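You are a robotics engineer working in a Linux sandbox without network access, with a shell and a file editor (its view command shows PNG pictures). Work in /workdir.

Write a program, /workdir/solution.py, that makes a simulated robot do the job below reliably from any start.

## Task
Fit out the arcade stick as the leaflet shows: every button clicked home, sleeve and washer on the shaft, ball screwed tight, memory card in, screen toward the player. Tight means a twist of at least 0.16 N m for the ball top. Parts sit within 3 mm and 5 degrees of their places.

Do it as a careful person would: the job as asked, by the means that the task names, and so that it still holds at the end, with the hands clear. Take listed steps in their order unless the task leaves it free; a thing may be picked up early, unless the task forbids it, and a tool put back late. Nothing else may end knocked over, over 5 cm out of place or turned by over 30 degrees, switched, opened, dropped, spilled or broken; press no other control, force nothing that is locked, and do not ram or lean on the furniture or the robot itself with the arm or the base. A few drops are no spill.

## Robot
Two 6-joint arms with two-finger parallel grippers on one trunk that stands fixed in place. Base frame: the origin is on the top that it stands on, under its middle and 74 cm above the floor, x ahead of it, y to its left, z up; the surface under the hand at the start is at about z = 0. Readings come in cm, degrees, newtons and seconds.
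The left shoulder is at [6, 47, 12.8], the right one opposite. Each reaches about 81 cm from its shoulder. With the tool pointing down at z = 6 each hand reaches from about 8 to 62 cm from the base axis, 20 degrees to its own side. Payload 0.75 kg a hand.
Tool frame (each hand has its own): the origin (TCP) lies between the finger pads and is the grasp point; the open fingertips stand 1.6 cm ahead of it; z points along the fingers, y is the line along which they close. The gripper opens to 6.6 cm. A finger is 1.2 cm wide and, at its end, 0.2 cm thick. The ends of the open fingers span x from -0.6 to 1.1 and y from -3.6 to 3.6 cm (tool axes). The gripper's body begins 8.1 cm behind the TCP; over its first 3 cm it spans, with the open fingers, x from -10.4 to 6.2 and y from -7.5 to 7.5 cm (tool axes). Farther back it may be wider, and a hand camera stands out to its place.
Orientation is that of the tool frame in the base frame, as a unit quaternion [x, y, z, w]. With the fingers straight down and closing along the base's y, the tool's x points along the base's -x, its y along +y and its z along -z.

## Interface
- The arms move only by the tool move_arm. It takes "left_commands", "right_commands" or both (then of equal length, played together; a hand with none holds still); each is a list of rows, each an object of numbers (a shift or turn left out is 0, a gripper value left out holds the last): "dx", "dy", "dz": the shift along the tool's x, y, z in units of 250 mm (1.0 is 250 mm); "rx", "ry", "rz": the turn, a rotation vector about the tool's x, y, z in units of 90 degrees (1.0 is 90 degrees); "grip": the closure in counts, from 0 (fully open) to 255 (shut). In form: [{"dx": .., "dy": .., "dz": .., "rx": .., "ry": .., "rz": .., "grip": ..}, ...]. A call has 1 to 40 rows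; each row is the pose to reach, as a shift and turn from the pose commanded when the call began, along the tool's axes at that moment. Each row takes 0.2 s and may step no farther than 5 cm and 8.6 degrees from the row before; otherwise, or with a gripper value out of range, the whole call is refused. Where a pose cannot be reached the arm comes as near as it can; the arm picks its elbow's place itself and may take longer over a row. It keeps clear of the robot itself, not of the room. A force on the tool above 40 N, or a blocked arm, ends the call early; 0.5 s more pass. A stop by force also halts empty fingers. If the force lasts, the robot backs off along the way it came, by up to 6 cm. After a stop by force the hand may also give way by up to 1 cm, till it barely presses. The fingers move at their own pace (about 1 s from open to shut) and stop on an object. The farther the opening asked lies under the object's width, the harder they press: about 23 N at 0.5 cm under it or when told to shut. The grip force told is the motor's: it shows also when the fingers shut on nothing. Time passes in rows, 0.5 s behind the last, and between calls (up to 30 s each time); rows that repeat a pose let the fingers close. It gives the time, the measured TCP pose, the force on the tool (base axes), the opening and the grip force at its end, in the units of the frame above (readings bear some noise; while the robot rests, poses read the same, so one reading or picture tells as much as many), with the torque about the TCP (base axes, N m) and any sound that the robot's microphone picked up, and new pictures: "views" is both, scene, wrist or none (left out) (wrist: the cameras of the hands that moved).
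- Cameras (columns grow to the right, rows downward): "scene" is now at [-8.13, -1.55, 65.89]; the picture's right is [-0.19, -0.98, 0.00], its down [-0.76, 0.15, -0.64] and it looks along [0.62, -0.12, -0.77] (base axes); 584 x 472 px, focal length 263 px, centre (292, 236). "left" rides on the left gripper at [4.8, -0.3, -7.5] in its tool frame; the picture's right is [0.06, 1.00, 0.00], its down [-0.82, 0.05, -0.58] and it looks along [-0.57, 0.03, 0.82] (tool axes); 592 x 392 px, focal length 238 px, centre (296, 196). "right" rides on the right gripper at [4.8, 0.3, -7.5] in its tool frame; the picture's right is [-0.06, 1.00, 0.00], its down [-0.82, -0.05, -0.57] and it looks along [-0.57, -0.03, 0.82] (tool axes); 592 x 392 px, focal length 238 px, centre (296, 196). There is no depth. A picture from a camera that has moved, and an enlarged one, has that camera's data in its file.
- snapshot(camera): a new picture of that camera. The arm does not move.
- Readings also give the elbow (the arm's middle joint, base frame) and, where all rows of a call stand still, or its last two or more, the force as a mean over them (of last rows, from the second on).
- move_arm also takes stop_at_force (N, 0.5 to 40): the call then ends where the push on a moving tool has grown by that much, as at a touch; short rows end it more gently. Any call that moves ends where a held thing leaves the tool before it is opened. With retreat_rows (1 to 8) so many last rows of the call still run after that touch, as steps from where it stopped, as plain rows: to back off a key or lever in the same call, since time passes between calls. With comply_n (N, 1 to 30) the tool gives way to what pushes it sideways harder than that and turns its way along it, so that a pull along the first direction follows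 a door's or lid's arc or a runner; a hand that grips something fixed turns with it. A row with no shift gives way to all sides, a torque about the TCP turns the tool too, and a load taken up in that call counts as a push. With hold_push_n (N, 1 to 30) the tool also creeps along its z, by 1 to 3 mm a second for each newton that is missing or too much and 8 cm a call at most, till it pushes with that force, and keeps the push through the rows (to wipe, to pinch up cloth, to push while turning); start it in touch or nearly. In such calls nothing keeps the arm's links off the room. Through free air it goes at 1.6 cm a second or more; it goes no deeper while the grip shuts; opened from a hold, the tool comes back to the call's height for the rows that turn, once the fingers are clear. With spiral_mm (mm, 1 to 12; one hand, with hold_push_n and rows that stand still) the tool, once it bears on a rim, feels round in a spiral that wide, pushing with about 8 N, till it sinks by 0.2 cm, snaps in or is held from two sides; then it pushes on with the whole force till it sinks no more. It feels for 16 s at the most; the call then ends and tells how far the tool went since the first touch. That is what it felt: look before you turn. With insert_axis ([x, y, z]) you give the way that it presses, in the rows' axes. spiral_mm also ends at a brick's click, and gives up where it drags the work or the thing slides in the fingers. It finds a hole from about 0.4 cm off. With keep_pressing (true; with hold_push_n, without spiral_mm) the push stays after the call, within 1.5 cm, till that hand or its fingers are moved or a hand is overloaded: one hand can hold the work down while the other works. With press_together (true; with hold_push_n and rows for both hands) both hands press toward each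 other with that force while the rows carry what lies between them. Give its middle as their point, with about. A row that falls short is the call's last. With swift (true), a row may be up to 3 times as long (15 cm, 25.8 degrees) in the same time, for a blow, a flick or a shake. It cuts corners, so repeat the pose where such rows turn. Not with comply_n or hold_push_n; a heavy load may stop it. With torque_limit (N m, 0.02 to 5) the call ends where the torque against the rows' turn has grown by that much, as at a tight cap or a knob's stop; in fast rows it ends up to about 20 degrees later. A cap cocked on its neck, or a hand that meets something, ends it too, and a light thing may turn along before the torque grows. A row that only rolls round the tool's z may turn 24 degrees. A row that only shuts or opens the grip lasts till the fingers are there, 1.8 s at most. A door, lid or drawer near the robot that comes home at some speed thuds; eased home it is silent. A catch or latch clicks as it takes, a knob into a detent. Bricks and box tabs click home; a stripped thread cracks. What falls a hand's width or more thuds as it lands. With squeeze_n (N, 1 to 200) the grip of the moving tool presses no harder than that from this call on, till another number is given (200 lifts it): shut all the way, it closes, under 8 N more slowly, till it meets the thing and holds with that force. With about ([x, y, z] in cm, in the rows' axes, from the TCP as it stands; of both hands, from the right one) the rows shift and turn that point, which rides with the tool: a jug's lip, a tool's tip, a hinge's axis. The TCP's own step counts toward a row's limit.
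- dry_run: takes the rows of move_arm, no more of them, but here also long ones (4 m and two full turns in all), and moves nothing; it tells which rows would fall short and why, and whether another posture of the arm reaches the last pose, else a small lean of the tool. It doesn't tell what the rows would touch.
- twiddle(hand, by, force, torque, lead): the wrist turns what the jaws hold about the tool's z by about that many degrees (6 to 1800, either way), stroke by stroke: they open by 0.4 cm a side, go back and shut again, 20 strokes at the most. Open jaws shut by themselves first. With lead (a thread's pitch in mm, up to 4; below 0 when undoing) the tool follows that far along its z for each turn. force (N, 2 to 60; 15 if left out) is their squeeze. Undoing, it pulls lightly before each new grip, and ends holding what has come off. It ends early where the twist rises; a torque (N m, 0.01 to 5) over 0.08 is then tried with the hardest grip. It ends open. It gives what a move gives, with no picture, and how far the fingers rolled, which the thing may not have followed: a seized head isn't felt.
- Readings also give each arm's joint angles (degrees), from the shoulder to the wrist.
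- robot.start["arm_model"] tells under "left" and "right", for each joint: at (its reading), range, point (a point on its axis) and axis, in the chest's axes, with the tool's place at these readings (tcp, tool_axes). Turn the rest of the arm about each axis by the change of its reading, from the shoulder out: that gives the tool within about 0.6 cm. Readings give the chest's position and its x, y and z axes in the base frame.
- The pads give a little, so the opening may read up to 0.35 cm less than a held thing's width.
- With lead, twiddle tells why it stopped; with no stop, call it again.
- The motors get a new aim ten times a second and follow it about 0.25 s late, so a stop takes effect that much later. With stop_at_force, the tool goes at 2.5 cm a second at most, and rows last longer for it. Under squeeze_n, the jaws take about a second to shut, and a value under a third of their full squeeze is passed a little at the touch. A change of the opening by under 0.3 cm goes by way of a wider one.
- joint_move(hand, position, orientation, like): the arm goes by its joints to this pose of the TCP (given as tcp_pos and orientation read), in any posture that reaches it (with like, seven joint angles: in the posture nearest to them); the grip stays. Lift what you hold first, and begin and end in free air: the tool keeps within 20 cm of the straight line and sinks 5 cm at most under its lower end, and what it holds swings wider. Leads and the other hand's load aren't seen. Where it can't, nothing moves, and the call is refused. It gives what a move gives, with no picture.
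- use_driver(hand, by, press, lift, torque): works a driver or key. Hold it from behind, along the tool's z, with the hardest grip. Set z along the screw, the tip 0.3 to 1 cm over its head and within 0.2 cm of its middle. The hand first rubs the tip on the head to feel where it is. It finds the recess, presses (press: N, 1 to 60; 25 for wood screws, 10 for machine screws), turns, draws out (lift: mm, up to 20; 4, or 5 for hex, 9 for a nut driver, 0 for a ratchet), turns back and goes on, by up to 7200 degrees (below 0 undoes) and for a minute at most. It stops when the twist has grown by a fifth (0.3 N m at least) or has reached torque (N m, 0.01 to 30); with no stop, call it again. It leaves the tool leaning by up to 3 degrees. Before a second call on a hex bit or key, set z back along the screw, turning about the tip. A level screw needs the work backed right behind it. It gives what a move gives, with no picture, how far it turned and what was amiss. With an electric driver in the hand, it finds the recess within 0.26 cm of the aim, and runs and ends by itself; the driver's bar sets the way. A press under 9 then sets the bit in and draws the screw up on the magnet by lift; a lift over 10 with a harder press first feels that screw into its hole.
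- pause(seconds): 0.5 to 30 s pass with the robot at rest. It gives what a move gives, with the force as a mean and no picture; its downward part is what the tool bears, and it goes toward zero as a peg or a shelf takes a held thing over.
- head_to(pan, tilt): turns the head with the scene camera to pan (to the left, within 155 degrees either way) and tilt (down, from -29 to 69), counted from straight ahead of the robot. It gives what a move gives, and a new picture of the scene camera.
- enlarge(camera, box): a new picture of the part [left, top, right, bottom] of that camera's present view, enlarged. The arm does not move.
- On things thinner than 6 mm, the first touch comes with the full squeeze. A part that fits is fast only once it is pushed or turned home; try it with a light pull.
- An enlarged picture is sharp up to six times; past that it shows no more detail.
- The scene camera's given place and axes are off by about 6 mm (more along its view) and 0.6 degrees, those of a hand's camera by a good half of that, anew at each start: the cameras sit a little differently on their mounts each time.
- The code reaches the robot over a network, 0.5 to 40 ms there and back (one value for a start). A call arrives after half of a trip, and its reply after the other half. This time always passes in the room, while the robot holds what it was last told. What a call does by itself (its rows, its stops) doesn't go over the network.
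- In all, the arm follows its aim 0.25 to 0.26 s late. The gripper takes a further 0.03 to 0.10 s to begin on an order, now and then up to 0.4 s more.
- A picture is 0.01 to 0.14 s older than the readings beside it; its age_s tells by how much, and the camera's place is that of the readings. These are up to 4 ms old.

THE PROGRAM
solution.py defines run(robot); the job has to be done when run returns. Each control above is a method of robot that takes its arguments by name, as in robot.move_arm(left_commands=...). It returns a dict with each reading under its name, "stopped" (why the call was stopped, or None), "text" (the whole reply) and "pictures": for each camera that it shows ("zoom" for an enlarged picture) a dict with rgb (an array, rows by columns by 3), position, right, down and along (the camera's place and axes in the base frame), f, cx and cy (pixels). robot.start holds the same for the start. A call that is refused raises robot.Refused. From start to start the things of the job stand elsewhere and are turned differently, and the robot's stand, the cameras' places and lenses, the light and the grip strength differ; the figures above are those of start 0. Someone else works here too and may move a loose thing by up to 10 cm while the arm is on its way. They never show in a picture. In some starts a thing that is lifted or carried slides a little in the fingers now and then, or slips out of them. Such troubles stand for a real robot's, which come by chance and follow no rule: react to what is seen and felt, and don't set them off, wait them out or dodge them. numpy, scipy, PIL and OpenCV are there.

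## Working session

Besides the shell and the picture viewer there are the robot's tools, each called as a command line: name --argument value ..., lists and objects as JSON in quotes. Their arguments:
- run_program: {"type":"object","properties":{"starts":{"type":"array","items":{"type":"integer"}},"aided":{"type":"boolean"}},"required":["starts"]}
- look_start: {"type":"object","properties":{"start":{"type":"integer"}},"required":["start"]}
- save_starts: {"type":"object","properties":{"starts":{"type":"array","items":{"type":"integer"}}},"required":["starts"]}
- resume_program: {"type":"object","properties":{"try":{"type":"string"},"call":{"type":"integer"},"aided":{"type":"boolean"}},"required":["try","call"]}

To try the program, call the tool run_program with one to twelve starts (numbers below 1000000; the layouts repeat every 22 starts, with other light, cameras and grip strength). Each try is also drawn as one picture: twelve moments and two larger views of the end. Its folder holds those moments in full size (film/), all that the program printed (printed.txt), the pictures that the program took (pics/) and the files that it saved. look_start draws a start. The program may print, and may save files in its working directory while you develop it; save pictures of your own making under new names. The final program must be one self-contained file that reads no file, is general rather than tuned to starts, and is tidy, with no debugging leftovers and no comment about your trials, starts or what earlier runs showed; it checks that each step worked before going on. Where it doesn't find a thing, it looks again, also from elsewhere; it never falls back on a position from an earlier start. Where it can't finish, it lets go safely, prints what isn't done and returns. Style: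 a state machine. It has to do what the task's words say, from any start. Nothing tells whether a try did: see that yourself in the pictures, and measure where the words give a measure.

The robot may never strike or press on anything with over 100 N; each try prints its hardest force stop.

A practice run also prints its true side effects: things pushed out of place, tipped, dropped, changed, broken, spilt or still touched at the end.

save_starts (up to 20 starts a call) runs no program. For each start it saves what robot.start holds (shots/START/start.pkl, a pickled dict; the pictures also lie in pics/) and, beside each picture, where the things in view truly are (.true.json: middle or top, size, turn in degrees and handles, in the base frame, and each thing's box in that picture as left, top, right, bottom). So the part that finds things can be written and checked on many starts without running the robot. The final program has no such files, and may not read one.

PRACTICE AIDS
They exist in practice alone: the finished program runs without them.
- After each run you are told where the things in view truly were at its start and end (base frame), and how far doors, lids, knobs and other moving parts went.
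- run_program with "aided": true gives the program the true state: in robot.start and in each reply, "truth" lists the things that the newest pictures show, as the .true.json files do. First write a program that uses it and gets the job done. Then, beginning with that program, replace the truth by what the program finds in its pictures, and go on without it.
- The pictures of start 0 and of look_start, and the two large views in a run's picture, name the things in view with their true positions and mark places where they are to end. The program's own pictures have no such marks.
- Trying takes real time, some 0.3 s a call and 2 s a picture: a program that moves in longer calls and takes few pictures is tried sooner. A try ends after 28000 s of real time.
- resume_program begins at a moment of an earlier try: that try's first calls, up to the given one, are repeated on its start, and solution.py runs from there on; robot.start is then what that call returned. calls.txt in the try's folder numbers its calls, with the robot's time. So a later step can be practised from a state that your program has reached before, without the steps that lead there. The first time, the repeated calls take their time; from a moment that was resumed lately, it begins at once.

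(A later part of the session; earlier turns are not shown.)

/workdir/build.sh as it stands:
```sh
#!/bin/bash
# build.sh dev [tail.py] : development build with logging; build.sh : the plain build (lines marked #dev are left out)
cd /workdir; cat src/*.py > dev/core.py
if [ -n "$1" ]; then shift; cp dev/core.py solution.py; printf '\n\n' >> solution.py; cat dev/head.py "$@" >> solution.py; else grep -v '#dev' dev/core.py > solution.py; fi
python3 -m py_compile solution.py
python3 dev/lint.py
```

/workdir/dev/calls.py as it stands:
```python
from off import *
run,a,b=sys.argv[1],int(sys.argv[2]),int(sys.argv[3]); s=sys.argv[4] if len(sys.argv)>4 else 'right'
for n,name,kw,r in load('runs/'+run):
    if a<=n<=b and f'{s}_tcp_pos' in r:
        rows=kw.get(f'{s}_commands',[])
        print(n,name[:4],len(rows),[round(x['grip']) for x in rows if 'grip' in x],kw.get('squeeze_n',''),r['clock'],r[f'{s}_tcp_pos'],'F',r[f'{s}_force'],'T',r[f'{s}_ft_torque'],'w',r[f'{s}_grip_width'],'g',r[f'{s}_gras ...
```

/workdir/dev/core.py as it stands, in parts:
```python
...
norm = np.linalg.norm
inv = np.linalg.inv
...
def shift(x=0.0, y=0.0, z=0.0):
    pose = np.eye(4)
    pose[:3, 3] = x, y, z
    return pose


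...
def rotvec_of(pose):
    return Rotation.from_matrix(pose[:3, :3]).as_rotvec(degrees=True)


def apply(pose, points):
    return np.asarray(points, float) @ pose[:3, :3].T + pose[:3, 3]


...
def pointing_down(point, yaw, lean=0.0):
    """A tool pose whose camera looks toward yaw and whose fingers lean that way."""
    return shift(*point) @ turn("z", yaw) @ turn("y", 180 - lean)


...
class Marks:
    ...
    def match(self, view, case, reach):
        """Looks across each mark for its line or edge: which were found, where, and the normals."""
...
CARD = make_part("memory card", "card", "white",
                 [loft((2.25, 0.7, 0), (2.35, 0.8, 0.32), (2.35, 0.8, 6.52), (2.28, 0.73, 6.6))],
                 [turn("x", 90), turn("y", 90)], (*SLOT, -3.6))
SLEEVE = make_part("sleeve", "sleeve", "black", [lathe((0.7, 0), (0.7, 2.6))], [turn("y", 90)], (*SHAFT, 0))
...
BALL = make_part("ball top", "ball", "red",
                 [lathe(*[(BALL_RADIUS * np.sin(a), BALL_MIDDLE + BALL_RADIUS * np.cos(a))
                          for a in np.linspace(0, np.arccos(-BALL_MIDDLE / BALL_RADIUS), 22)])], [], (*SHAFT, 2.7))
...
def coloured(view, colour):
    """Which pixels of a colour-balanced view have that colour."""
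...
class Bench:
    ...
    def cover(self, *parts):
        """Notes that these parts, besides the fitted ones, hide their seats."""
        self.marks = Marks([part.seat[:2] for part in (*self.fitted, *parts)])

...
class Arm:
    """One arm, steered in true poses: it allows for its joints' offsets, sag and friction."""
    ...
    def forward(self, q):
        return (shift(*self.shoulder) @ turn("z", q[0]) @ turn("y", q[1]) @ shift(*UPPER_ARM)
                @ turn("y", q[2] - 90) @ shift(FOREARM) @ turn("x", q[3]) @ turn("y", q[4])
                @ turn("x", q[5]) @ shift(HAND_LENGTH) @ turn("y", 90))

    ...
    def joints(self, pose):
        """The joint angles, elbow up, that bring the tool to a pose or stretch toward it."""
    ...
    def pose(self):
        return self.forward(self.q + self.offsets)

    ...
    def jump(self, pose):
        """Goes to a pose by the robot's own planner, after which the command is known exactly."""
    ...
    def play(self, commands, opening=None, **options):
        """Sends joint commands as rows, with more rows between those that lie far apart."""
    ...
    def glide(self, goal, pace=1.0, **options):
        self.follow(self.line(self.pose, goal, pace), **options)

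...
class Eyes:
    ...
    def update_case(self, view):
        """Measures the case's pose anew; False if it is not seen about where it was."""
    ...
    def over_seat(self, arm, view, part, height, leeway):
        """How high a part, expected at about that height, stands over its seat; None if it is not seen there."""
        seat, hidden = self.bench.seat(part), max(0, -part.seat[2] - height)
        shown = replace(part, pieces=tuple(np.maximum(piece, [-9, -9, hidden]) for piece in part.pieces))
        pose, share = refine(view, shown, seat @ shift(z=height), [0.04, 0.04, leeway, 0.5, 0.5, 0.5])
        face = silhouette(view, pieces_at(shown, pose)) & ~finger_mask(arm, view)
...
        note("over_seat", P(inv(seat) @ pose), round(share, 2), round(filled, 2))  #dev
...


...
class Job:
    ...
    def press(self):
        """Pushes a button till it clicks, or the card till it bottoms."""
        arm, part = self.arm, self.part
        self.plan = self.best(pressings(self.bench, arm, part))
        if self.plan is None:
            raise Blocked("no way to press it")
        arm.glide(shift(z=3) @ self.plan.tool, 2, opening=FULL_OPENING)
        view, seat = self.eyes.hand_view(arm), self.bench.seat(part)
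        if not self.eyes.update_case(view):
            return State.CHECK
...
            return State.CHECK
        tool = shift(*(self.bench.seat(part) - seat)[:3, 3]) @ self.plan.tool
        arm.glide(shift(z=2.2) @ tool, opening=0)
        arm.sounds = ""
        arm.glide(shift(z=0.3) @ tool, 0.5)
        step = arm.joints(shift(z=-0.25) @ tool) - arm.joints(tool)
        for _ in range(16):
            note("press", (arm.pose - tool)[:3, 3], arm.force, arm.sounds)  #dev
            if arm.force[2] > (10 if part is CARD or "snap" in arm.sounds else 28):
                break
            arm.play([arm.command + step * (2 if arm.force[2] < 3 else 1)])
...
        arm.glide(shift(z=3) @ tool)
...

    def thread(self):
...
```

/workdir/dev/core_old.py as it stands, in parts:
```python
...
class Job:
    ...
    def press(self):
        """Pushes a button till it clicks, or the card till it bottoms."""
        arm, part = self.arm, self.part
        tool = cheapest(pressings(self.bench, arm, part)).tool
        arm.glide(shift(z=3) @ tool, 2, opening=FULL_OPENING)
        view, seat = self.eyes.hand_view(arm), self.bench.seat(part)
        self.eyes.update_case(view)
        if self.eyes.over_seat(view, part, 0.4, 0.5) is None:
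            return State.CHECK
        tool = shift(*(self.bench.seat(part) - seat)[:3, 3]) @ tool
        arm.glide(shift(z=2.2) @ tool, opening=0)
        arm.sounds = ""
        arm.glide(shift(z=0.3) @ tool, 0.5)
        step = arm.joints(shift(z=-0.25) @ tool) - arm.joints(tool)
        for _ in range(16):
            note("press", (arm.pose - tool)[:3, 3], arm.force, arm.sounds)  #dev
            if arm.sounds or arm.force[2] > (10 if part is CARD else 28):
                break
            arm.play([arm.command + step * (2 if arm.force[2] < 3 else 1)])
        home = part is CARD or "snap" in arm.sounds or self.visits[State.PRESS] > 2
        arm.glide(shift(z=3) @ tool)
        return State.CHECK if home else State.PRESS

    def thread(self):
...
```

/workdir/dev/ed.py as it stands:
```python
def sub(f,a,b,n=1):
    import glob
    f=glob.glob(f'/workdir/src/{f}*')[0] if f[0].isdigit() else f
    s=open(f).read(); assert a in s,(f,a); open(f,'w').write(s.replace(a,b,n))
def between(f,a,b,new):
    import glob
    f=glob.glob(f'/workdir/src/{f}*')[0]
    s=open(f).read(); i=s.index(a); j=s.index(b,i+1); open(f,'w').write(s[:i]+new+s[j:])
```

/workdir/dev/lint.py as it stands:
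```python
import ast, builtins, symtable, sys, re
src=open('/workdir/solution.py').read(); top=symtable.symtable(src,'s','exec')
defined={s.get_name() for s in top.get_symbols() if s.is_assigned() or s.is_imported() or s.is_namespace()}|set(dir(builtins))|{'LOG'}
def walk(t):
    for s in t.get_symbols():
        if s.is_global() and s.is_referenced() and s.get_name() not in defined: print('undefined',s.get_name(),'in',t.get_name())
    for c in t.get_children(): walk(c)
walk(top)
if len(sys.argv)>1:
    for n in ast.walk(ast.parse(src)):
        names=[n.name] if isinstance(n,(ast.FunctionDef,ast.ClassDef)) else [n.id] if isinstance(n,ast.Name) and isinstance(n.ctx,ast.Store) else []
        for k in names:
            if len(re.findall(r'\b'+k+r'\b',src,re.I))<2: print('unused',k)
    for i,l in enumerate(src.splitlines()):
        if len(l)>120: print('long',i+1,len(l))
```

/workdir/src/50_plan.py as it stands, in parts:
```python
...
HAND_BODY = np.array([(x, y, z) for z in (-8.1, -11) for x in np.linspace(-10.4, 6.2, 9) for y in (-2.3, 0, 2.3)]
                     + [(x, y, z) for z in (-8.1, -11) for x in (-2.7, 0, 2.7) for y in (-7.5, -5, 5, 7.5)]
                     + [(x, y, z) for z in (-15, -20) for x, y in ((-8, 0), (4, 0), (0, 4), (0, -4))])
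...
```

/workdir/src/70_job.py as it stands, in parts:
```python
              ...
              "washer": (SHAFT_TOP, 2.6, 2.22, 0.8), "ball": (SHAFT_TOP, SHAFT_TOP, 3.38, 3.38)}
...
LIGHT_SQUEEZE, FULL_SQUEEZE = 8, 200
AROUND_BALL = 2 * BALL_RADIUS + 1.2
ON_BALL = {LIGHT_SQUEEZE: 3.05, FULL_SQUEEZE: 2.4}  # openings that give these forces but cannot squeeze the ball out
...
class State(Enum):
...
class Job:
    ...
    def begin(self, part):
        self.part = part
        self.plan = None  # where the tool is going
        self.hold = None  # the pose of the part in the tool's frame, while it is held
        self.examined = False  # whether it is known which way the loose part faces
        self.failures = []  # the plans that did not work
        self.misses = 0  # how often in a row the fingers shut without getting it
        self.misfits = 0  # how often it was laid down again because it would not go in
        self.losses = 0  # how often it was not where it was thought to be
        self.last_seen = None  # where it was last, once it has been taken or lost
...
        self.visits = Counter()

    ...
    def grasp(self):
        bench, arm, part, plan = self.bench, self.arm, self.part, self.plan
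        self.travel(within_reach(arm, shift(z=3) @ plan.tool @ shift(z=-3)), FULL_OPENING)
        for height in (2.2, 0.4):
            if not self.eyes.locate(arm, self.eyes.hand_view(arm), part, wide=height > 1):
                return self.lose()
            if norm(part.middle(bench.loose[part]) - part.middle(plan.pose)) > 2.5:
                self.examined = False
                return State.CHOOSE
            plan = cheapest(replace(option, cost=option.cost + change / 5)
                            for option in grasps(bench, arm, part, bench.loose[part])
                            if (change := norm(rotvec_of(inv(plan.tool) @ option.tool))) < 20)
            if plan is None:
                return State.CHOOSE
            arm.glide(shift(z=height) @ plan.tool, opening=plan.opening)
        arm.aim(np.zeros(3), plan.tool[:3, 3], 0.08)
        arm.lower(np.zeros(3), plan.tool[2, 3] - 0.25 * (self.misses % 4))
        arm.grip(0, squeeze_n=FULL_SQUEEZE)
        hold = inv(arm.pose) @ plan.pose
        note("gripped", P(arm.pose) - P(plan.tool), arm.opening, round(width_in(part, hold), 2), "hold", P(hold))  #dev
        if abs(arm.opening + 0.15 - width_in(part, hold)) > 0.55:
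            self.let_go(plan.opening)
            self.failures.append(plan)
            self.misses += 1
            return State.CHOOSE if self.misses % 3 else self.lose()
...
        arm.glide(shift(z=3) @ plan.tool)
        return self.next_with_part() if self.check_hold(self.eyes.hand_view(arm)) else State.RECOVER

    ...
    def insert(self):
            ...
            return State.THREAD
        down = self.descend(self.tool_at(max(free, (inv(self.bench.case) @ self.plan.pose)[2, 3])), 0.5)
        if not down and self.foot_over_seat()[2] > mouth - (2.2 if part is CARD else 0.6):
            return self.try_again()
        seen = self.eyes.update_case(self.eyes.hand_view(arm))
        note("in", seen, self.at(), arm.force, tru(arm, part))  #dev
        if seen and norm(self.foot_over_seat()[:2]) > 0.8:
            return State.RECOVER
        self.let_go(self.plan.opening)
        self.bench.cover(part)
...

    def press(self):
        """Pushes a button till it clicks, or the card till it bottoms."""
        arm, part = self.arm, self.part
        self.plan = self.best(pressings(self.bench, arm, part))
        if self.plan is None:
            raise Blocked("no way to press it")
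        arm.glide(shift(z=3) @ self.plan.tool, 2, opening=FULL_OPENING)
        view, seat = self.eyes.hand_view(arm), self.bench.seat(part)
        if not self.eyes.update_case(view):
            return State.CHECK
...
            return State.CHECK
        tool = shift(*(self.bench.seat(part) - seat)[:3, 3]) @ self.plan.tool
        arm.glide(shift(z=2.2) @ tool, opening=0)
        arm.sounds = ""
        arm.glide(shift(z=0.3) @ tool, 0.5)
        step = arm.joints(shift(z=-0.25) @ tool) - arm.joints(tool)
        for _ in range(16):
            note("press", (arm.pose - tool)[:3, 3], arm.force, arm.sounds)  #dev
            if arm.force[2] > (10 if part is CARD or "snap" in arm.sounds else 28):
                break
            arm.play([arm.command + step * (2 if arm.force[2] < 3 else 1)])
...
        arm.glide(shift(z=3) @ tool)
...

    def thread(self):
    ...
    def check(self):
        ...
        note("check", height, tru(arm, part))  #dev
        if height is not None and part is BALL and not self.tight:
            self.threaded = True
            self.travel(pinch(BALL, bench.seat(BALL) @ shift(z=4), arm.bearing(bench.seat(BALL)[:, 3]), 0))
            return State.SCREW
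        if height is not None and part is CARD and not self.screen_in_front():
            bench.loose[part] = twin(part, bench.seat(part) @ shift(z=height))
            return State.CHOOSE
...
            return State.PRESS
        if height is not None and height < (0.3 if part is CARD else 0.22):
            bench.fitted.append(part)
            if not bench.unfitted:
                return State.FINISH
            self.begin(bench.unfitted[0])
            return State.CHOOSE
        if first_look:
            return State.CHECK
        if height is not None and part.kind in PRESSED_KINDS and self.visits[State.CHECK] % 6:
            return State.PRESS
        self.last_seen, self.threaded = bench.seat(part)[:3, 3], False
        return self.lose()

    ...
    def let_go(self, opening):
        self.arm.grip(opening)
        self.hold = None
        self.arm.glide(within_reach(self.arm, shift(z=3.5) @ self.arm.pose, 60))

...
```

```bash
cd /workdir && cat > /tmp/e.py <<'E'
from ed import *
sub('60','''        filled, height = coloured(view, part.colour)[face].sum() / (face.sum() + 1), (inv(seat) @ pose)[2, 3]
''','''        filled = coloured(view, part.colour)[face].sum() / (face.sum() + 1)
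''')
sub('60','''        seen = share > (0.5 if part in (CARD, SLEEVE, BALL) else 0.62) and filled > 0.3 and height > -0.4
        return height if seen else None
''','''        seen = share > (0.5 if part in (CARD, SLEEVE, BALL) else 0.62) and filled > (0.3 if part is SLEEVE else 0.64)
        return (inv(seat) @ pose)[2, 3] if seen else None
''')
sub('70','''        self.threaded = self.tight = False
''','''        self.pressed = self.threaded = self.tight = False
''')
sub('70','''        self.let_go(self.plan.opening)
        self.bench.cover(part)
        return State.PRESS if part.kind in ("button", "card") else State.CHECK
''','''        self.let_go(self.plan.opening)
        self.bench.cover(part)
        return State.PRESS if part.kind in PRESSED_KINDS else State.CHECK
''')
sub('70','''        self.hold, self.last_seen, self.misses = hold, bench.loose.pop(part)[:3, 3], 0
''','''        self.hold, self.last_seen, self.misses, self.pressed = hold, bench.loose.pop(part)[:3, 3], 0, False
''')
sub('70','''        if not self.eyes.update_case(view) or self.eyes.over_seat(arm, view, part, 0.4, 0.5) is None:
            return State.CHECK
''','''        if not self.eyes.update_case(view):
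            return State.CHECK
        if self.visits[State.PRESS] % 3 and self.eyes.over_seat(arm, view, part, 0.4, 0.5) is None:
            return State.CHECK
''')
sub('70','''        home = part is CARD or "snap" in arm.sounds or self.visits[State.PRESS] > 2
        arm.glide(shift(z=3) @ tool)
        return State.CHECK if home else State.PRESS
''','''        self.pressed = part is CARD or "snap" in arm.sounds or self.visits[State.PRESS] > 2
        arm.glide(shift(z=3) @ tool)
        return State.CHECK if self.pressed else State.PRESS
''')
sub('70','''        if height is not None and height < (0.3 if part is CARD else 0.22):
''','''        if height is not None and part.kind in PRESSED_KINDS and not self.pressed:
            return State.PRESS
        if height is not None and height < (0.3 if part is CARD else 0.22):
''')
sub('70','''part.kind in ("button", "card") and self.visits[State.CHECK] % 6''','''part.kind in PRESSED_KINDS and self.visits[State.CHECK] % 6''')
sub('70','''LIGHT_SQUEEZE, FULL_SQUEEZE = 8, 200
''','''PRESSED_KINDS = ("button", "card")
LIGHT_SQUEEZE, FULL_SQUEEZE = 8, 200
''')
E
grep -c "PRESSED_KINDS" src/70_job.py; ./py /tmp/e.py; ./build.sh dev; python3 dev/lint.py x; grep -h " press " runs/044_start9*/notes.txt | grep snap | cut -c1-150 | head -20
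```

```text
0
unused __getattr__
long 639 185
long 1358 121
long 1511 127
long 1613 129
long 2055 215
long 2056 148
long 2057 172
43 press [ 0.16  0.13 -0.02] [-3.5 -2.5 15.6] heard: snap
75 press [ 0.19  0.05 -0.03] [0.5 0.6 7.7] heard: snap
76 press [ 0.19  0.05 -0.04] [-1.6 -0.5 14.1] heard: snap
111 press [ 0.14  0.06 -0.03] [-0.9 -1.4 12.5] heard: snap
145 press [ 0.24  0.12 -0.01] [-1.9 -0.2 11. ] heard: snap
178 press [ 0.2   0.15 -0.01] [-1.9 -0.7  8.6] heard: snap
179 press [ 0.2   0.15 -0.03] [-2.5 -2.4 18.1] heard: snap
212 press [ 0.16  0.11 -0.01] [-1.8 -1.1 11.9] heard: snap
244 press [ 0.11  0.04 -0.03] [-3.1 -2.1 12.8] heard: snap
276 press [ 0.04  0.09 -0.01] [-1.   0.6 11.6] heard: snap
43 press [0.21 0.18 0.18] [-1.   0.7  7. ] heard: snap
44 press [0.16 0.17 0.08] [-3.4 -2.4 20.5] heard: snap
77 press [0.21 0.25 0.06] [-2.9 -1.  16.3] heard: snap
115 press [0.11 0.23 0.12] [-1.  -0.3  7.2] heard: snap
116 press [0.1  0.22 0.08] [-3.5 -3.  18.9] heard: snap
149 press [0.14 0.13 0.08] [-3.7 -4.7 18.1] heard: snap
181 press [0.22 0.29 0.19] [-0.9 -0.1 12. ] heard: snap
217 press [0.15 0.17 0.07] [-3.5 -4.2 20.8] heard: snap
250 press [0.3  0.09 0.09] [-1.3 -2.7  8.3] heard: snap
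251 press [0.3  0.09 0.07] [-3.3 -3.  21.3] heard: snap
```

```bash
cd /workdir && cat > /tmp/p.py <<'E'
import glob,re,numpy as np,collections
D=collections.defaultdict(list)
for f in glob.glob('runs/04[14]*/notes.txt'):
    last=None
    for l in open(f):
        m=re.match(r'(\d+) == (\w+) (.*) (left|right)',l)
        if m:
            if last: D['card' if 'card' in part else 'b'].append(last); last=None
            part=m[3]
        m=re.match(r'\d+ press \[(.*?)\] \[(.*?)\]',l)
        if m: last=[float(x) for x in (m[1]+' '+m[2]).split()]
for k,v in D.items(): print(k,len(v),np.percentile(v,[0,5,50,95,100],axis=0).round(2),sep='\n')
E
python3 /tmp/p.py; grep -n "def pressings" -A16 src/50_plan.py; OMP_NUM_THREADS=1 timeout 550 ./py dev/chk_seat.py
```

```text
b
184
[[-2.000e-02 -5.000e-02 -7.000e-02 -5.900e+00 -5.700e+00  1.010e+01]
 [ 3.000e-02  4.000e-02 -4.000e-02 -3.880e+00 -4.780e+00  1.082e+01]
 [ 1.300e-01  1.700e-01  2.000e-02 -1.950e+00 -2.200e+00  1.465e+01]
 [ 2.400e-01  2.700e-01  9.000e-02 -1.200e-01 -1.200e-01  2.078e+01]
 [ 3.000e-01  3.900e-01  1.900e-01  4.000e-01  8.000e-01  2.490e+01]]
card
23
[[ 3.000e-02  0.000e+00 -1.000e-01 -3.000e+00 -2.600e+00  1.020e+01]
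 [ 7.000e-02  1.000e-02 -1.000e-01 -1.470e+00 -1.870e+00  1.040e+01]
 [ 1.600e-01  1.200e-01 -4.000e-02  7.000e-01  4.000e-01  1.210e+01]
 [ 2.400e-01  2.400e-01  3.000e-02  2.290e+00  1.380e+00  1.592e+01]
 [ 2.500e-01  3.200e-01  3.000e-02  2.800e+00  1.700e+00  1.760e+01]]
204:def pressings(bench, arm, part):
205-    """The ways in which an arm can set its shut fingertips on top of a seated part."""
206-    solids, top = solids_on(bench, part), apply(bench.seat(part), part.height * UP)
207-    for yaw, lean in itertools.product(range(-180, 180, 30), (0, 10, 20, 30, 40)):
208-        tool = pointing_down(top, heading(-arm.pose[:, 0]) + yaw, lean) @ shift(-0.3, 0, -TIP)
209-        cost = posture_cost(arm, tool)
210-        if cost < np.inf:
211-            yield Plan(cost + room_cost(solids.room(tool, 0) + 0.5) + abs(yaw) / 60, arm, tool, 0, bench.seat(part))
212-
213-
214-def viewpoints(bench, arm, point, facing=UP):
215-    """The poses from which an arm's camera sees a point well, and a surface there that faces that way."""
216-    solids = solids_on(bench)
217-    for yaw, lean in itertools.product(range(0, 360, 20), (-15, 0, 20, 40)):
218-        tool = pointing_down(point, yaw, lean) @ shift(3, 0, -9)
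219-        cost, eye = posture_cost(arm, tool), apply(tool, arm.mount[:3, 3])
220-        if cost < np.inf and solids.room(tool, FULL_OPENING) > 1.2:
purple button True 46 seen 46 h [-0.4   0.16] share [0.75 0.89 0.98] fill [0.75 0.83 1.   1.  ]
white button True 46 seen 46 h [-0.08  0.2 ] share [0.94 1.   1.  ] fill [0.98 0.98 0.99 1.  ]
white button False 23 seen 0 h [-0.52  0.26] share [0.39 0.61 0.94] fill [0.13 0.15 0.22 0.59]
blue button True 49 seen 46 h [-0.3  0.4] share [0.31 0.94 1.  ] fill [0.62 0.78 0.99 1.  ]
blue button False 23 seen 0 h [-0.48  0.37] share [0.23 0.47 0.8 ] fill [0. 0. 0. 0.]
green button True 46 seen 46 h [-0.18  0.13] share [0.8  0.95 1.  ] fill [0.85 0.92 0.98 1.  ]
green button False 25 seen 0 h [-1.19  0.46] share [0.   0.   0.55] fill [0. 0. 0. 0.]
yellow button True 46 seen 46 h [-0.11  0.18] share [0.98 1.   1.  ] fill [0.92 1.   1.   1.  ]
yellow button False 23 seen 0 h [-0.51  0.3 ] share [0.28 0.59 0.91] fill [0. 0. 0. 0.]
red button True 46 seen 46 h [-0.21  0.16] share [0.77 0.98 1.  ] fill [0.89 0.9  1.   1.  ]
red button False 23 seen 0 h [-0.49  0.35] share [0.14 0.41 0.86] fill [0. 0. 0. 0.]
pink button True 49 seen 46 h [-0.53  0.25] share [0.45 0.98 1.  ] fill [0.97 0.99 1.   1.  ]
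pink button False 23 seen 0 h [-0.52  0.14] share [0.   0.24 0.54] fill [0. 0. 0. 0.]
orange button True 46 seen 46 h [-0.13  0.18] share [0.94 0.98 1.  ] fill [0.96 0.99 1.   1.  ]
orange button False 25 seen 0 h [-0.55  0.34] share [0.25 0.53 0.97] fill [0. 0. 0. 0.]
memory card True 46 seen 46 h [-0.08  0.22] share [0.62 0.89 1.  ] fill [0.81 0.81 0.98 1.  ]
memory card False 23 seen 0 h [-0.77  0.92] share [0.05 0.25 0.42] fill [0.   0.   0.46 0.69]
sleeve True 23 seen 23 h [-0.78 -0.  ] share [0.67 0.81 0.92] fill [0.46 0.52 0.81 0.99]
sleeve False 23 seen 0 h [-0.49  0.66] share [0.   0.12 0.38] fill [0.  0.  0.  0.9]
washer True 23 seen 23 h [-0.02  0.13] share [0.73 0.94 1.  ] fill [0.75 0.75 0.84 0.86]
washer False 23 seen 0 h [-0.67  0.25] share [0.   0.08 0.22] fill [0. 0. 0. 0.]
ball top True 217 seen 216 h [-0.18  0.55] share [0.48 0.92 1.  ] fill [0.95 0.97 0.98 1.  ]
ball top False 23 seen 0 h [-0.76  0.53] share [0.06 0.16 0.25] fill [0.01 0.01 0.24 0.29]
```

```bash
cd /workdir && cat > /tmp/e.py <<'E'
from ed import *
sub('70','''            if arm.force[2] > (10 if part is CARD or "snap" in arm.sounds else 28):
                break
            arm.play([arm.command + step * (2 if arm.force[2] < 3 else 1)])
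        self.pressed = part is CARD or "snap" in arm.sounds or self.visits[State.PRESS] > 2
        arm.glide(shift(z=3) @ tool)
        return State.CHECK if self.pressed else State.PRESS
''','''            missing = arm.pose[2, 3] < tool[2, 3] - 0.7
            if missing or arm.force[2] > (10 if part is CARD or "snap" in arm.sounds else 28):
                break
            arm.play([arm.command + step * (2 if arm.force[2] < 3 else 1)])
        self.pressed = not missing and (part is CARD or "snap" in arm.sounds or self.visits[State.PRESS] > 2)
        arm.glide(shift(z=3) @ tool)
        return State.CHECK if self.pressed or missing else State.PRESS
''')
E
./py /tmp/e.py; ./build.sh dev; python3 dev/lint.py x | head -3; ./py dev/calls.py 048_start11 186 210 right 2>&1 | tail -30; sed -n 186,210p runs/048_start11/calls.txt | cut -c1-200
```

```text
unused __getattr__
long 639 185
long 1358 121
Traceback (most recent call last):
  File "/workdir/dev/calls.py", line 3, in <module>
    for n,name,kw,r in load('runs/'+run):
                       ~~~~^^^^^^^^^^^^^
  File "/workdir/dev/off.py", line 11, in load
    with open(run+'/log.pkl','rb') as f:
         ~~~~^^^^^^^^^^^^^^^^^^^^^
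FileNotFoundError: [Errno 2] No such file or directory: 'runs/048_start11/log.pkl'
186 247.8 s move_arm
187 247.8 s snapshot
188 255.6 s move_arm
189 255.6 s snapshot
190 259.0 s move_arm
191 259.0 s snapshot
192 260.5 s move_arm
193 261.4 s move_arm
194 262.4 s joint_move
195 262.4 s snapshot
196 268.2 s move_arm
197 269.1 s joint_move
198 270.1 s head_to
199 270.2 s enlarge
200 270.2 s enlarge
201 270.2 s enlarge
202 270.3 s enlarge
203 284.0 s move_arm
204 284.1 s snapshot
205 287.0 s move_arm
206 287.0 s snapshot
207 288.7 s move_arm
208 289.6 s move_arm
209 290.6 s joint_move
210 290.6 s snapshot
```

```bash
cd /workdir && sed -n 60,203p src/50_plan.py; sed -n 220,259p src/50_plan.py
```

```text
# ---------------------------------------------------------------- planning

RELEASE_GAP = 0.7
FIRST_STROKE = 110
LEANS = (0, 10, -10, 20, -20, 30, 40, -38, 52)
MAKESHIFT_LEANS = (0, 22)
PINCHES = {"button": (2.32, 0.85), "card": (5.9, 1.4), "sleeve": (1.9, 0.8), "washer": (0.1, 0.55),
           "ball": (BALL_MIDDLE, 1.1)}  # how high a part is pinched, and how far the fingertips reach past that


@dataclass
class Plan:
    """A pose for an arm's tool, with the fingers' opening there and the pose of the part."""
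    cost: float
    arm: Arm
    tool: np.ndarray
    opening: float
    pose: np.ndarray

    @property
    def hold(self):
        return inv(self.tool) @ self.pose


def cheapest(plans):
    return min(plans, key=lambda plan: plan.cost, default=None)


def width_in(part, hold):
    return np.ptp(apply(hold, part.corners)[:, 1])


def posture_cost(arm, tool):
    """How awkward a tool pose is for an arm; infinite where it cannot come straight down to it."""
    in_reach = arm.reaches(tool, 59.3) and arm.reaches(shift(z=3) @ tool, 60)
    if not in_reach or apply(tool, HAND_BODY)[:, 2].min() < 0.8:
        return np.inf
    q, stretch = arm.joints(tool), norm(arm.to_wrist(tool))
    return (angle_between(tool[:3, 2], -UP) / 15 + abs(q[3]) / 40 + (q[5] / 130) ** 2
            + max(0, stretch - 55) / 3 + 2 * max(0, stretch - 57.5))


def room_cost(room):
    return np.inf if room < 0.1 else 5 * max(0, 1.1 - room) ** 2


def pinch(part, pose, yaw, lean, floor=0.0, at_middle=False):
    """The tool pose that pinches a part, with the fingertips kept off what it lies on."""
    height, past = PINCHES[part.kind]
    if at_middle or part.kind == "button" and tilt_of(pose) > 100:
        height = part.middle(np.eye(4))[2]
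    tool = pointing_down(apply(pose, [0, 0, height]), yaw, lean) @ shift(0 if part is BALL else -0.25, 0, past - TIP)
    tips = apply(tool, [(-0.3, 0, TIP), (0.9, 0, TIP)])[:, 2].min()
    return shift(z=max(0, floor + (0 if part is WASHER else 0.15) - tips)) @ tool


def floor_under(bench, part, pose):
    """How far down the fingertips may go beside a loose part."""
    lowest = apply(pose, part.corners)[:, 2].min()
    if inside(bench.case, PANEL_HALF, part.middle(pose)):
        return max(lowest, PANEL_HEIGHT - 0.1)
    return lowest - 0.8 * (part is WASHER and lowest > 1.2)


def grasps(bench, arm, part, pose):
    """The ways in which an arm can take a loose part that lies in this pose.

    The fingers close square to its axis, near its top; a makeshift grasp takes a lying part by the middle.
    Leaning back costs more, since the camera then looks along the part and sees its slant badly."""
    floor = floor_under(bench, part, pose)
    solids, standing = solids_on(bench, part, floor + 0.5), abs(pose[2, 2]) > 0.98
    twists = range(0, 360, 90 if part is CARD else 15)
    ways = [*itertools.product(twists if standing else (0, 180), LEANS, [False]),
            *itertools.product(() if standing else twists, MAKESHIFT_LEANS, [True])]
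    for twist, lean, makeshift in ways:
        tool = pinch(part, pose, heading(pose[:, 0 if standing else 2]) + twist, lean, floor, makeshift)
        cost = posture_cost(arm, tool) + 10 * makeshift + max(0, -lean) / 8 * (part is not BALL)
        for gap in (0.8, 0.4) if cost < np.inf else ():
            opening = width_in(part, inv(tool) @ pose) + 2 * gap
            total = cost + room_cost(solids.room(tool, opening)) + 3 * (0.8 - gap)
            if total < np.inf and opening < FULL_OPENING:
                yield Plan(total, arm, tool, opening, pose)


def fittings(bench, arm, part, hold):
    """The ways in which an arm can bring a part, held like this, over its seat."""
    solids, opening = solids_on(bench, part), width_in(part, hold) + RELEASE_GAP
    for yaw in [0] if part is CARD else range(0, 360, 15):
        pose = bench.seat(part) @ turn("z", yaw)
        tool = pose @ inv(hold)
        tool[2, 3] += max(0, PANEL_HEIGHT + 0.75 - apply(tool, finger_points(opening))[:, 2].min())
        if angle_between(tool[:3, 2], -UP) > (8 if part is BALL else 45):
            return
        cost = posture_cost(arm, tool) + (posture_cost(arm, tool @ turn("z", FIRST_STROKE)) if part is BALL else 0)
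        if cost < np.inf and (room := solids.room(tool, opening)) > 0.1:
            view = View(np.empty((390, 590, 0)), shift(z=2) @ tool @ arm.mount, 238, np.array([295, 195]))
            seen = view.shows(view.project(apply(bench.case, bench.marks.points))).mean()
            if part.kind == "button":  # one that is let go with only its foot in the hole may cock
                fingers = apply(tool, finger_points(opening))
                tool[2, 3] -= next(z for z in (0.45, 0.25, 0) if solids.clearance(fingers - z * UP) > 0.09)
                cost += 10 * max(0, (tool @ hold)[2, 3] - PANEL_HEIGHT + 0.7)
            yield Plan(cost + room_cost(room + 0.5) + 6 * max(0, 0.6 - seen), arm, tool, opening, tool @ hold)


def free_spots(bench, part):
    """Places on the open bench where the arms work well, as rows of x, y and a cost, the best first."""
    solids, spots = solids_on(bench, part), []
    for x, y in itertools.product(range(8, 50, 2), range(-54, 8, 2)):
        room = solids.distances(np.array([[x, y, 0.5], [x, y, 2.5]]), np.s_[:]).min() - part.radius
        if room > 1.5:
            spots.append((x, y, abs(norm([x - 6, y + 47]) - 38) / 8 + 0.6 * max(0, 6 - room)))
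    return np.array(sorted(spots, key=lambda spot: spot[2]))


def placing(bench, arm, part, hold, spots):
    """The best way in which an arm can lay a held part down on one of these spots; None if there is none.

    Upright is best. Else it must lie so that the next grasp can turn it up by a quarter turn;
    the ball, which tends to roll hole up, as nearly upright as may be."""
    solids, opening = solids_on(bench, part), min(FULL_OPENING, width_in(part, hold) + 2 * RELEASE_GAP)
    steady = np.array([tilt_of(rest) for rest in part.rests])
    leans = (heading(-hold[[2, 0], 2]) + np.r_[steady, -steady] + 180) % 360 - 180
    leans = {*leans[(leans > min(LEANS) - 8) & (leans < max(LEANS) + 8)], *MAKESHIFT_LEANS}
    leans |= {-45, -38, -20, 40, 52, 59} if part is BALL else set()
    plans = []
    for lean, yaw in itertools.product(leans, range(0, 360, 30)):
        tool = pointing_down(UP, yaw, lean)
        tool[:3, 3] -= [*part.middle(tool @ hold)[:2], apply(tool @ hold, part.corners)[:, 2].min()]
        tilt = tilt_of(tool @ hold)
        detour = tilt if part is BALL else 30 * np.ceil((tilt - 8) / 89) + 20 * (np.abs(tilt - steady).min() > 8)
        near = norm(spots[:, :2] - arm.shoulder[:2], axis=1) < 55 + HAND_LENGTH * norm(tool[:2, 2])
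        for x, y, cost in spots[near][:60:5]:
            there = shift(x, y) @ tool
            plans.append(Plan(detour + cost + posture_cost(arm, there) / 2, arm, there, opening, there @ hold))

    def will_do(plan):
        next_grasp = pinch(part, plan.pose, heading(-plan.pose[:, 2]), max(LEANS))
        tools = [next_grasp, plan.tool] if tilt_of(plan.pose) > 8 else [plan.tool]
        return all(posture_cost(arm, tool) < np.inf and solids.room(tool, opening) > 0.8 for tool in tools)

    return next(filter(will_do, sorted(plans, key=lambda plan: plan.cost)), None)


        if cost < np.inf and solids.room(tool, FULL_OPENING) > 1.2:
            screened = solids.clearance(np.linspace(point + 4 * unit(eye - point), eye, 12)) < 0.5
            oblique = 1 - np.dot(unit(eye - point), facing)
            yield Plan(cost / 2 + 5 * oblique + 3 * screened, arm, tool, FULL_OPENING, tool)


def within_reach(arm, pose, stretch=59.0):
    """The pose, drawn in toward the shoulder as far as need be."""
    w = arm.to_wrist(pose)
    excess = norm(w[:2]) - np.sqrt(stretch ** 2 - w[2] ** 2)
    return shift(*(-max(0, excess) * unit(w[:2]))) @ pose


def route(bench, arm, goal, points, lowest):
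    """Joint angles that take the tool to a goal, with these of its points over that height and clear of everything."""
    solids, start, options = solids_on(bench), arm.pose, []
    a, b = arm.joints(start), arm.joints(goal)
    count = int(1.4 * max(norm((goal - start)[:3, 3]) / 3.5, np.abs(a - b).max() / 9)) + 3

    def raised(pose, height):
        return within_reach(arm, shift(z=height - pose[2, 3]) @ pose)

    for tuck in (0, 8):
        poses, needs, rooms = [], [], []
        for share in (1 - np.cos(np.linspace(0, np.pi, count))) / 2:
            pose = arm.forward(a + share * (b - a))
            pose[:2, 3] -= tuck * np.sin(np.pi * share) * unit(arm.to_wrist(pose)[:2])
            heights = lowest - (points @ pose[2, :3]).min() + np.array([0, 1, 2, 3, 4, 5, 6, 7, 9, 12, 16])
            room = np.minimum([solids.clearance(apply(raised(pose, z), points)) for z in heights], 1.5)
            poses.append(pose)
            needs.append(heights[np.argmax(room > room.max() - 0.1)])
            rooms.append(room.max())
        needs[0], needs[-1] = max(needs[0], start[2, 3]), max(needs[-1], goal[2, 3])
        way = np.r_[0, np.cumsum(norm(np.diff([pose[:2, 3] for pose in poses], axis=0), axis=1))]
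        heights = (needs - 0.4 * np.maximum(0, np.abs(way - way[:, None]) - 2)).max(1)
        options.append((heights.mean() + tuck / 4 - 20 * min(rooms), list(map(raised, poses, heights))))
    poses = min(options, key=lambda option: option[0])[1]
    return arm.line(start, poses[0], 2) + [arm.joints(pose) for pose in poses[1:]] + arm.line(poses[-1], goal, 2)
```

```bash
cd /workdir && cat > solution.py <<'E'
def run(robot):
    print(robot.start["text"])
E
ls runs | tail -15
```

```text
048_start11
048_start12
048_start13
048_start14
048_start15
048_start16
048_start17
048_start18
048_start19
048_start20
048_start21
049_start11
049_start19
050_start19
051_start19
```

resume_program --try "048_start11" --call 192

```text
start 11: the program ran to its end; ended at 260 s after 0 calls; force stops 0; side effects: none; picture: runs/052_start11/film.png
truly, at the start (base frame, cm): arcade stick case middle [35.1, -19.6, 4.5], turned -84.0 degrees; shaft sleeve middle [17.8, 7.4, 1.3], turned 144.0 degrees; dust washer middle [32.6, 1.5, 1.9], turned -90.0 degrees; memory card middle [32.4, 10.9, 3.3], turned 167.0 degrees; large red button middle [20.2, -55.9, 1.5], turned 106.0 degrees; large yellow button middle [8.9, -27.1, 1.5], turned -148.0 degrees; large green button middle [20.3, -34.8, 1.5], turned 118.0 degrees; large blue button middle [50.5, -24.3, 1.5], turned 153.0 degrees; large white button middle [27.2, -40.2, 1.5], turned -152.0 degrees; large purple button middle [44.5, -48.5, 1.5], turned -86.0 degrees; small orange button middle [43.3, -39.0, 1.5], turned -59.0 degrees; small pink button middle [28.3, -49.4, 1.5], turned 23.0 degrees; ball top middle [20.5, 1.7, 1.6], turned -116.0 degrees; leaflet middle [64.2, 48.0, 13.3], turned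 -90.0 degrees; new fan middle [28.3, 30.5, 2.8], turned -90.0 degrees; red scrap tray middle [41.3, 29.0, 1.3], turned -90.0 degrees
truly, at the end (base frame, cm): arcade stick case middle [35.1, -19.6, 4.5], turned -84.0 degrees; shaft sleeve middle [17.8, 7.4, 1.3], turned 144.0 degrees; dust washer middle [32.6, 1.5, 1.9], turned -90.0 degrees; memory card middle [32.4, 10.9, 3.3], turned 167.0 degrees; large red button middle [20.2, -55.9, 1.5], turned 106.0 degrees; large yellow button middle [32.4, -24.6, 4.6], turned 174.0 degrees; large green button middle [32.8, -28.3, 4.6], turned 115.0 degrees; large blue button middle [34.7, -21.2, 4.6], turned 162.0 degrees; large white button middle [36.4, -24.8, 4.6], turned -118.0 degrees; large purple button middle [36.8, -28.6, 4.6], turned -54.0 degrees; small orange button middle [43.3, -39.0, 1.5], turned -59.0 degrees; small pink button middle [28.3, -49.4, 1.5], turned 23.0 degrees; ball top middle [20.5, 1.7, 1.6], turned -116.0 degrees; memory module middle [25.0, -67.6, 2.4], turned 0.0 degrees; memory module middle [25.0, -71.1, 2.4], turned 0.0 degrees; card holder middle [25.0, -71.0, 0.9], turned -90.0 degrees
clock: 260.5
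left_tcp_pos: [30.02, 44.01, 25.67]
left_orientation: [0.0, 1.0, -0.001, -0.006]
left_force: [-0.3, 0.5, 0.7]
left_ft_torque: [-0.01, 0.01, -0.02]
left_grip_width: 6.6
left_grasp_force: 0.0
left_joint angles: [6.9, -21.4, 0.0, 106.2, 0.2, 96.0, 6.9]
left_elbow: [0.6, 47.7, 42.89]
right_tcp_pos: [20.17, -56.79, 4.72]
right_orientation: [0.698, 0.716, 0.003, 0.017]
right_force: [0.3, 0.3, 1.5]
right_ft_torque: [0.02, 0.11, 0.0]
right_grip_width: 5.0
right_grasp_force: 0.1
right_joint angles: [-34.7, -25.8, 0.0, 152.0, 0.1, 51.8, 53.8]
right_elbow: [-0.29, -42.61, 42.4]
right hand out of reach, approached as far as the arm can: row 2 (row 2: the arm would meet the robot's body; short by 0.5 cm and 0.0 degrees)
right joints allow a turn about the tool's z of: [0.0, -100.0]
chest position: [0.01, -0.01, 12.79]
chest axes: [[1.0, 0.0, 0.0], [0.0, 1.0, 0.0], [0.0, 0.0, 1.0]]
head pan, tilt: [-19.9, 58.0]
```

```bash
cd /workdir && sed -n 1,59p src/50_plan.py; cat > /tmp/probe.py <<'E'
def run(robot):
    arm = Arm(robot, "right")
    arm.jump(pointing_down((30, -50, 12), 0))
    here = arm.forward(arm.command)
    for bearing in (-35, 0, 45, 90):
      for dist in (13, 15, 17, 19, 21):
        line = ""
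        for yaw in range(-150, 151, 30):
            p = arm.shoulder[:2] + dist * np.array([np.cos(np.radians(bearing)), np.sin(np.radians(bearing))])
            goal = pointing_down((*p, 3), bearing + yaw)
            rows = []
            for q in np.linspace(arm.command, arm.joints(goal), 4)[1:]:
                step = inv(here) @ arm.forward(q)
                rows.append(dict(zip(("dx", "dy", "dz", "rx", "ry", "rz"), np.r_[step[:3, 3] / 25, rotvec_of(step) / 90].tolist())))
            try:
                t = robot.dry_run(right_commands=rows)["text"]
            except robot.Refused as e:
                t = "REF " + str(e)
            if bearing == -35 and dist == 15 and yaw in (0, 60): print(t[:400])
            d = norm(apply(goal, HAND_BODY)[:, :2] - arm.shoulder[:2], axis=1).min()
            line += f" {'B' if 'body' in t else 'x' if 'short by' in t else 'R' if 'REF' in t else '.'}{d:4.1f}"
        print(bearing, dist, line)
E
./build.sh; cat /tmp/probe.py >> solution.py
```

```text
# ---------------------------------------------------------------- keeping clear of things

FIXTURES = [(lathe((5.5, 0), (5.5, 70)), shift()),  # the robot's trunk
            (lathe((11, 0), (11, 5)), shift(6, 47)), (lathe((11, 0), (11, 5)), shift(6, -47)),  # the arms' feet
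            (lathe((9, 0), (9, 17)), shift(6, 47)), (lathe((9, 0), (9, 17)), shift(6, -47)),
            (block(30, 30, 0, 5), shift(50, 55.5)), (block(30, 30, 0, 11), shift(45, 68)),  # other people's work
            (block(40, 30, 0, 5), shift(40, -89.5))]
HAND_BODY = np.array([(x, y, z) for z in (-8.1, -11) for x in np.linspace(-10.4, 6.2, 9) for y in (-2.3, 0, 2.3)]
                     + [(x, y, z) for z in (-8.1, -11) for x in (-2.7, 0, 2.7) for y in (-7.5, -5, 5, 7.5)]
                     + [(x, y, z) for z in (-15, -20) for x, y in ((-8, 0), (4, 0), (0, 4), (0, -4))])


def finger_points(opening):
    return np.array([(x, s * (opening / 2 + thickness), TIP - back)
                     for back in (0, 0.7, 1.5, 2.5, 4, 6, 8) for s in (-1, 1)
                     for x in (max(-0.3 - 0.36 * back, -2.7), 0.3, min(0.9 + 0.22 * back, 2.7))
                     for thickness in (0, min(0.2 + 0.42 * back, 3))])


class Solids:
    """Blocks, and cylinders around turned pieces, each given with its pose."""

    def __init__(self, solids):
        self.frames = np.array([inv(pose) for _, pose in solids])
        self.low, self.high = (np.array([end(piece, 0) for piece, _ in solids])[:, None] for end in (np.min, np.max))
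        radii = np.array([norm(piece[:, :2], axis=1).max() for piece, _ in solids])
        self.round = radii < 1.01 * self.high[:, 0, :2].min(1)

    def distances(self, points, which):
        frames, high, turned = self.frames[which], self.high[which], self.round[which]
        p = points @ frames[:, :3, :3].transpose(0, 2, 1) + frames[:, None, :3, 3]
        beyond = np.maximum(self.low[which] - p, p - high)
        beyond[turned, :, :2] = norm(p[turned, :, :2], axis=2, keepdims=True) - high[turned, :, :1] - [0, 99]
        return norm(np.maximum(beyond, 0), axis=2) + np.minimum(beyond.max(2), 0)

    def clearance(self, points):
        """How near the points come to any solid, up to 3 cm."""
        middle = points.mean(0, keepdims=True)
        near = self.distances(middle, np.s_[:])[:, 0] < norm(points - middle, axis=1).max() + 3
        return self.distances(points, near).min(initial=3)

    def room(self, pose, opening):
        """The least room around the hand as it comes straight down to a pose."""
        return min(self.clearance(np.vstack([apply(pose, points) + z * UP for z in (0, 2, 4)]))
                   for points in (finger_points(opening), HAND_BODY))


def solids_on(bench, but=None, above=0.0):
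    """Everything that stands on the bench, but for one part, and rises above that height."""
    a, _, _, d = LEAFLET_CORNERS
    solids = [*FIXTURES, (CASE_CORNERS, bench.case), (lathe((0.45, 0), (0.45, SHAFT_TOP)), bench.case @ shift(*SHAFT)),
              (block(4, 22, 0, norm(d - a) + 1), bench.leaflet @ turn("y", angle_between(d - a, UP)) @ shift(3.5))]
    if bench.holder is not None:
        solids.append((HOLDER.corners, bench.holder))
        solids += [(lathe((0.6, 0), (0.6, PEG_TOP)), bench.holder @ shift(y=y)) for y in PEGS]
    placed = {**bench.loose, **{part: bench.seat(part) for part in bench.fitted}}
    solids += [(piece, pose) for part, pose in placed.items() if part is not but for piece in part.pieces]
    return Solids([(piece, pose) for piece, pose in solids if apply(pose, piece)[:, 2].max() > above])
```

resume_program --try "048_start11" --call 192

```text
start 11: the program crashed; ended at 260 s after 0 calls; force stops 0; side effects: none; picture: runs/053_start11/film.png
truly, at the start (base frame, cm): arcade stick case middle [35.1, -19.6, 4.5], turned -84.0 degrees; shaft sleeve middle [17.8, 7.4, 1.3], turned 144.0 degrees; dust washer middle [32.6, 1.5, 1.9], turned -90.0 degrees; memory card middle [32.4, 10.9, 3.3], turned 167.0 degrees; large red button middle [20.2, -55.9, 1.5], turned 106.0 degrees; large yellow button middle [8.9, -27.1, 1.5], turned -148.0 degrees; large green button middle [20.3, -34.8, 1.5], turned 118.0 degrees; large blue button middle [50.5, -24.3, 1.5], turned 153.0 degrees; large white button middle [27.2, -40.2, 1.5], turned -152.0 degrees; large purple button middle [44.5, -48.5, 1.5], turned -86.0 degrees; small orange button middle [43.3, -39.0, 1.5], turned -59.0 degrees; small pink button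 middle [28.3, -49.4, 1.5], turned 23.0 degrees; ball top middle [20.5, 1.7, 1.6], turned -116.0 degrees; leaflet middle [64.2, 48.0, 13.3], turned -90.0 degrees; new fan middle [28.3, 30.5, 2.8], turned -90.0 degrees; red scrap tray middle [41.3, 29.0, 1.3], turned -90.0 degrees
truly, at the end (base frame, cm): arcade stick case middle [35.1, -19.6, 4.5], turned -84.0 degrees; shaft sleeve middle [17.8, 7.4, 1.3], turned 144.0 degrees; dust washer middle [32.6, 1.5, 1.9], turned -90.0 degrees; memory card middle [32.4, 10.9, 3.3], turned 167.0 degrees; large red button middle [20.2, -55.9, 1.5], turned 106.0 degrees; large yellow button middle [32.4, -24.6, 4.6], turned 174.0 degrees; large green button middle [32.8, -28.3, 4.6], turned 115.0 degrees; large blue button middle [34.7, -21.2, 4.6], turned 162.0 degrees; large white button middle [36.4, -24.8, 4.6], turned -118.0 degrees; large purple button middle [36.8, -28.6, 4.6], turned -54.0 degrees; small orange button middle [43.3, -39.0, 1.5], turned -59.0 degrees; small pink button middle [28.3, -49.4, 1.5], turned 23.0 degrees; ball top middle [20.5, 1.7, 1.6], turned -116.0 degrees; memory module middle [25.0, -67.6, 2.4], turned 0.0 degrees; memory module middle [25.0, -71.1, 2.4], turned 0.0 degrees; card holder middle [25.0, -71.0, 0.9], turned -90.0 degrees
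Traceback (most recent call last):
  File "solution.py", line 1989, in run
    arm = Arm(robot, "right")
  File "solution.py", line 868, in __init__
    self.given_mount = inv(self.reading) @ View.of(start["pictures"][side]).pose
                                                   ~~~~~~~~~~~~~~~~~^^^^^^
KeyError: 'right'
```

```bash
cd /workdir && sed -i 's/^    arm = Arm(robot, "right")/    robot.start["pictures"] = robot.snapshot(camera="right")["pictures"]\n    robot.start.setdefault("arm_model", {"right": {"point": [0, [6, -47, 0]]}})\n    arm = Arm(robot, "right")/' /tmp/probe.py; ./build.sh; cat /tmp/probe.py >> solution.py
```

```text
(no output)
```

resume_program --try "048_start11" --call 192

```text
start 11: the program ran to its end; ended at 267 s after 222 calls; force stops 0; side effects: none; picture: runs/054_start11/film.png
truly, at the start (base frame, cm): arcade stick case middle [35.1, -19.6, 4.5], turned -84.0 degrees; shaft sleeve middle [17.8, 7.4, 1.3], turned 144.0 degrees; dust washer middle [32.6, 1.5, 1.9], turned -90.0 degrees; memory card middle [32.4, 10.9, 3.3], turned 167.0 degrees; large red button middle [20.2, -55.9, 1.5], turned 106.0 degrees; large yellow button middle [8.9, -27.1, 1.5], turned -148.0 degrees; large green button middle [20.3, -34.8, 1.5], turned 118.0 degrees; large blue button middle [50.5, -24.3, 1.5], turned 153.0 degrees; large white button middle [27.2, -40.2, 1.5], turned -152.0 degrees; large purple button middle [44.5, -48.5, 1.5], turned -86.0 degrees; small orange button middle [43.3, -39.0, 1.5], turned -59.0 degrees; small pink button middle [28.3, -49.4, 1.5], turned 23.0 degrees; ball top middle [20.5, 1.7, 1.6], turned -116.0 degrees; leaflet middle [64.2, 48.0, 13.3], turned -90.0 degrees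; new fan middle [28.3, 30.5, 2.8], turned -90.0 degrees; red scrap tray middle [41.3, 29.0, 1.3], turned -90.0 degrees
truly, at the end (base frame, cm): arcade stick case middle [35.1, -19.6, 4.5], turned -84.0 degrees; shaft sleeve middle [17.8, 7.4, 1.3], turned 144.0 degrees; dust washer middle [32.6, 1.5, 1.9], turned -90.0 degrees; memory card middle [32.4, 10.9, 3.3], turned 167.0 degrees; large red button middle [20.2, -55.9, 1.5], turned 106.0 degrees; large yellow button middle [32.4, -24.6, 4.6], turned 174.0 degrees; large green button middle [32.8, -28.3, 4.6], turned 115.0 degrees; large blue button middle [34.7, -21.2, 4.6], turned 162.0 degrees; large white button middle [36.4, -24.8, 4.6], turned -118.0 degrees; large purple button middle [36.8, -28.6, 4.6], turned -54.0 degrees; small orange button middle [43.3, -39.0, 1.5], turned -59.0 degrees; small pink button middle [28.3, -49.4, 1.5], turned 23.0 degrees; ball top middle [20.5, 1.7, 1.6], turned -116.0 degrees; memory module middle [25.0, -67.6, 2.4], turned 0.0 degrees; memory module middle [25.0, -71.1, 2.4], turned 0.0 degrees; processor fan middle [40.0, -68.5, 0.8], turned -90.0 degrees
-35 13  B 4.3 B 5.3 B 5.5 B 5.3 B 6.6 B 6.8 B 6.6 B 5.3 B 5.5 B 5.3 B 4.3
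every row is in reach
right hand would fall short: row 3 (row 3: the arm would meet the robot's body; short by 2.9 cm and 5.0 degrees; no clear posture reaches the last pose from here; it does with the tool turned by [10.0, 28.0, 0.0] degrees about the base axes)
-35 15  B 5.8 B 7.3 B 7.5 B 7.3 B 8.6 . 8.8 B 8.6 B 7.3 B 7.5 B 7.3 B 5.8
-35 17  x 7.6 B 9.3 . 9.5 B 9.3 .10.5 .10.8 .10.5 B 9.3 . 9.5 B 9.3 . 7.6
-35 19  x 9.4 .11.2 .11.5 .11.2 .12.5 .12.8 .12.5 .11.2 .11.5 .11.2 . 9.4
-35 21  x11.3 .13.2 .13.5 .13.2 .14.5 .14.8 .14.5 .13.2 .13.5 .13.2 .11.3
0 13  B 4.3 B 5.3 B 5.5 B 5.3 B 6.6 B 6.8 B 6.6 B 5.3 B 5.5 B 5.3 B 4.3
0 15  B 5.8 B 7.3 B 7.5 B 7.3 B 8.6 . 8.8 B 8.6 B 7.3 B 7.5 B 7.3 B 5.8
0 17  . 7.6 . 9.3 . 9.5 . 9.3 .10.5 .10.8 .10.5 . 9.3 . 9.5 . 9.3 . 7.6
0 19  . 9.4 .11.2 .11.5 .11.2 .12.5 .12.8 .12.5 .11.2 .11.5 .11.2 . 9.4
0 21  .11.3 .13.2 .13.5 .13.2 .14.5 .14.8 .14.5 .13.2 .13.5 .13.2 .11.3
45 13  B 4.3 B 5.3 B 5.5 B 5.3 B 6.6 B 6.8 B 6.6 B 5.3 B 5.5 B 5.3 B 4.3
45 15  B 5.8 B 7.3 B 7.5 B 7.3 B 8.6 . 8.8 B 8.6 B 7.3 B 7.5 B 7.3 B 5.8
45 17  . 7.6 B 9.3 . 9.5 B 9.3 .10.5 .10.8 .10.5 B 9.3 . 9.5 B 9.3 x 7.6
45 19  . 9.4 .11.2 .11.5 .11.2 .12.5 .12.8 .12.5 .11.2 .11.5 .11.2 x 9.4
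45 21  .11.3 .13.2 .13.5 .13.2 .14.5 .14.8 .14.5 .13.2 .13.5 .13.2 x11.3
90 13  B 4.3 B 5.3 B 5.5 B 5.3 B 6.6 B 6.8 B 6.6 B 5.3 B 5.5 B 5.3 B 4.3
90 15  B 5.8 B 7.3 B 7.5 B 7.3 . 8.6 . 8.8 B 8.6 B 7.3 B 7.5 B 7.3 B 5.8
90 17  . 7.6 . 9.3 . 9.5 . 9.3 .10.5 .10.8 .10.5 . 9.3 . 9.5 x 9.3 x 7.6
90 19  . 9.4 .11.2 .11.5 .11.2 .12.5 .12.8 .12.5 .11.2 .11.5 x11.2 x 9.4
90 21  .11.3 .13.2 .13.5 .13.2 .14.5 .14.8 .14.5 .13.2 .13.5 x13.2 x11.3
```

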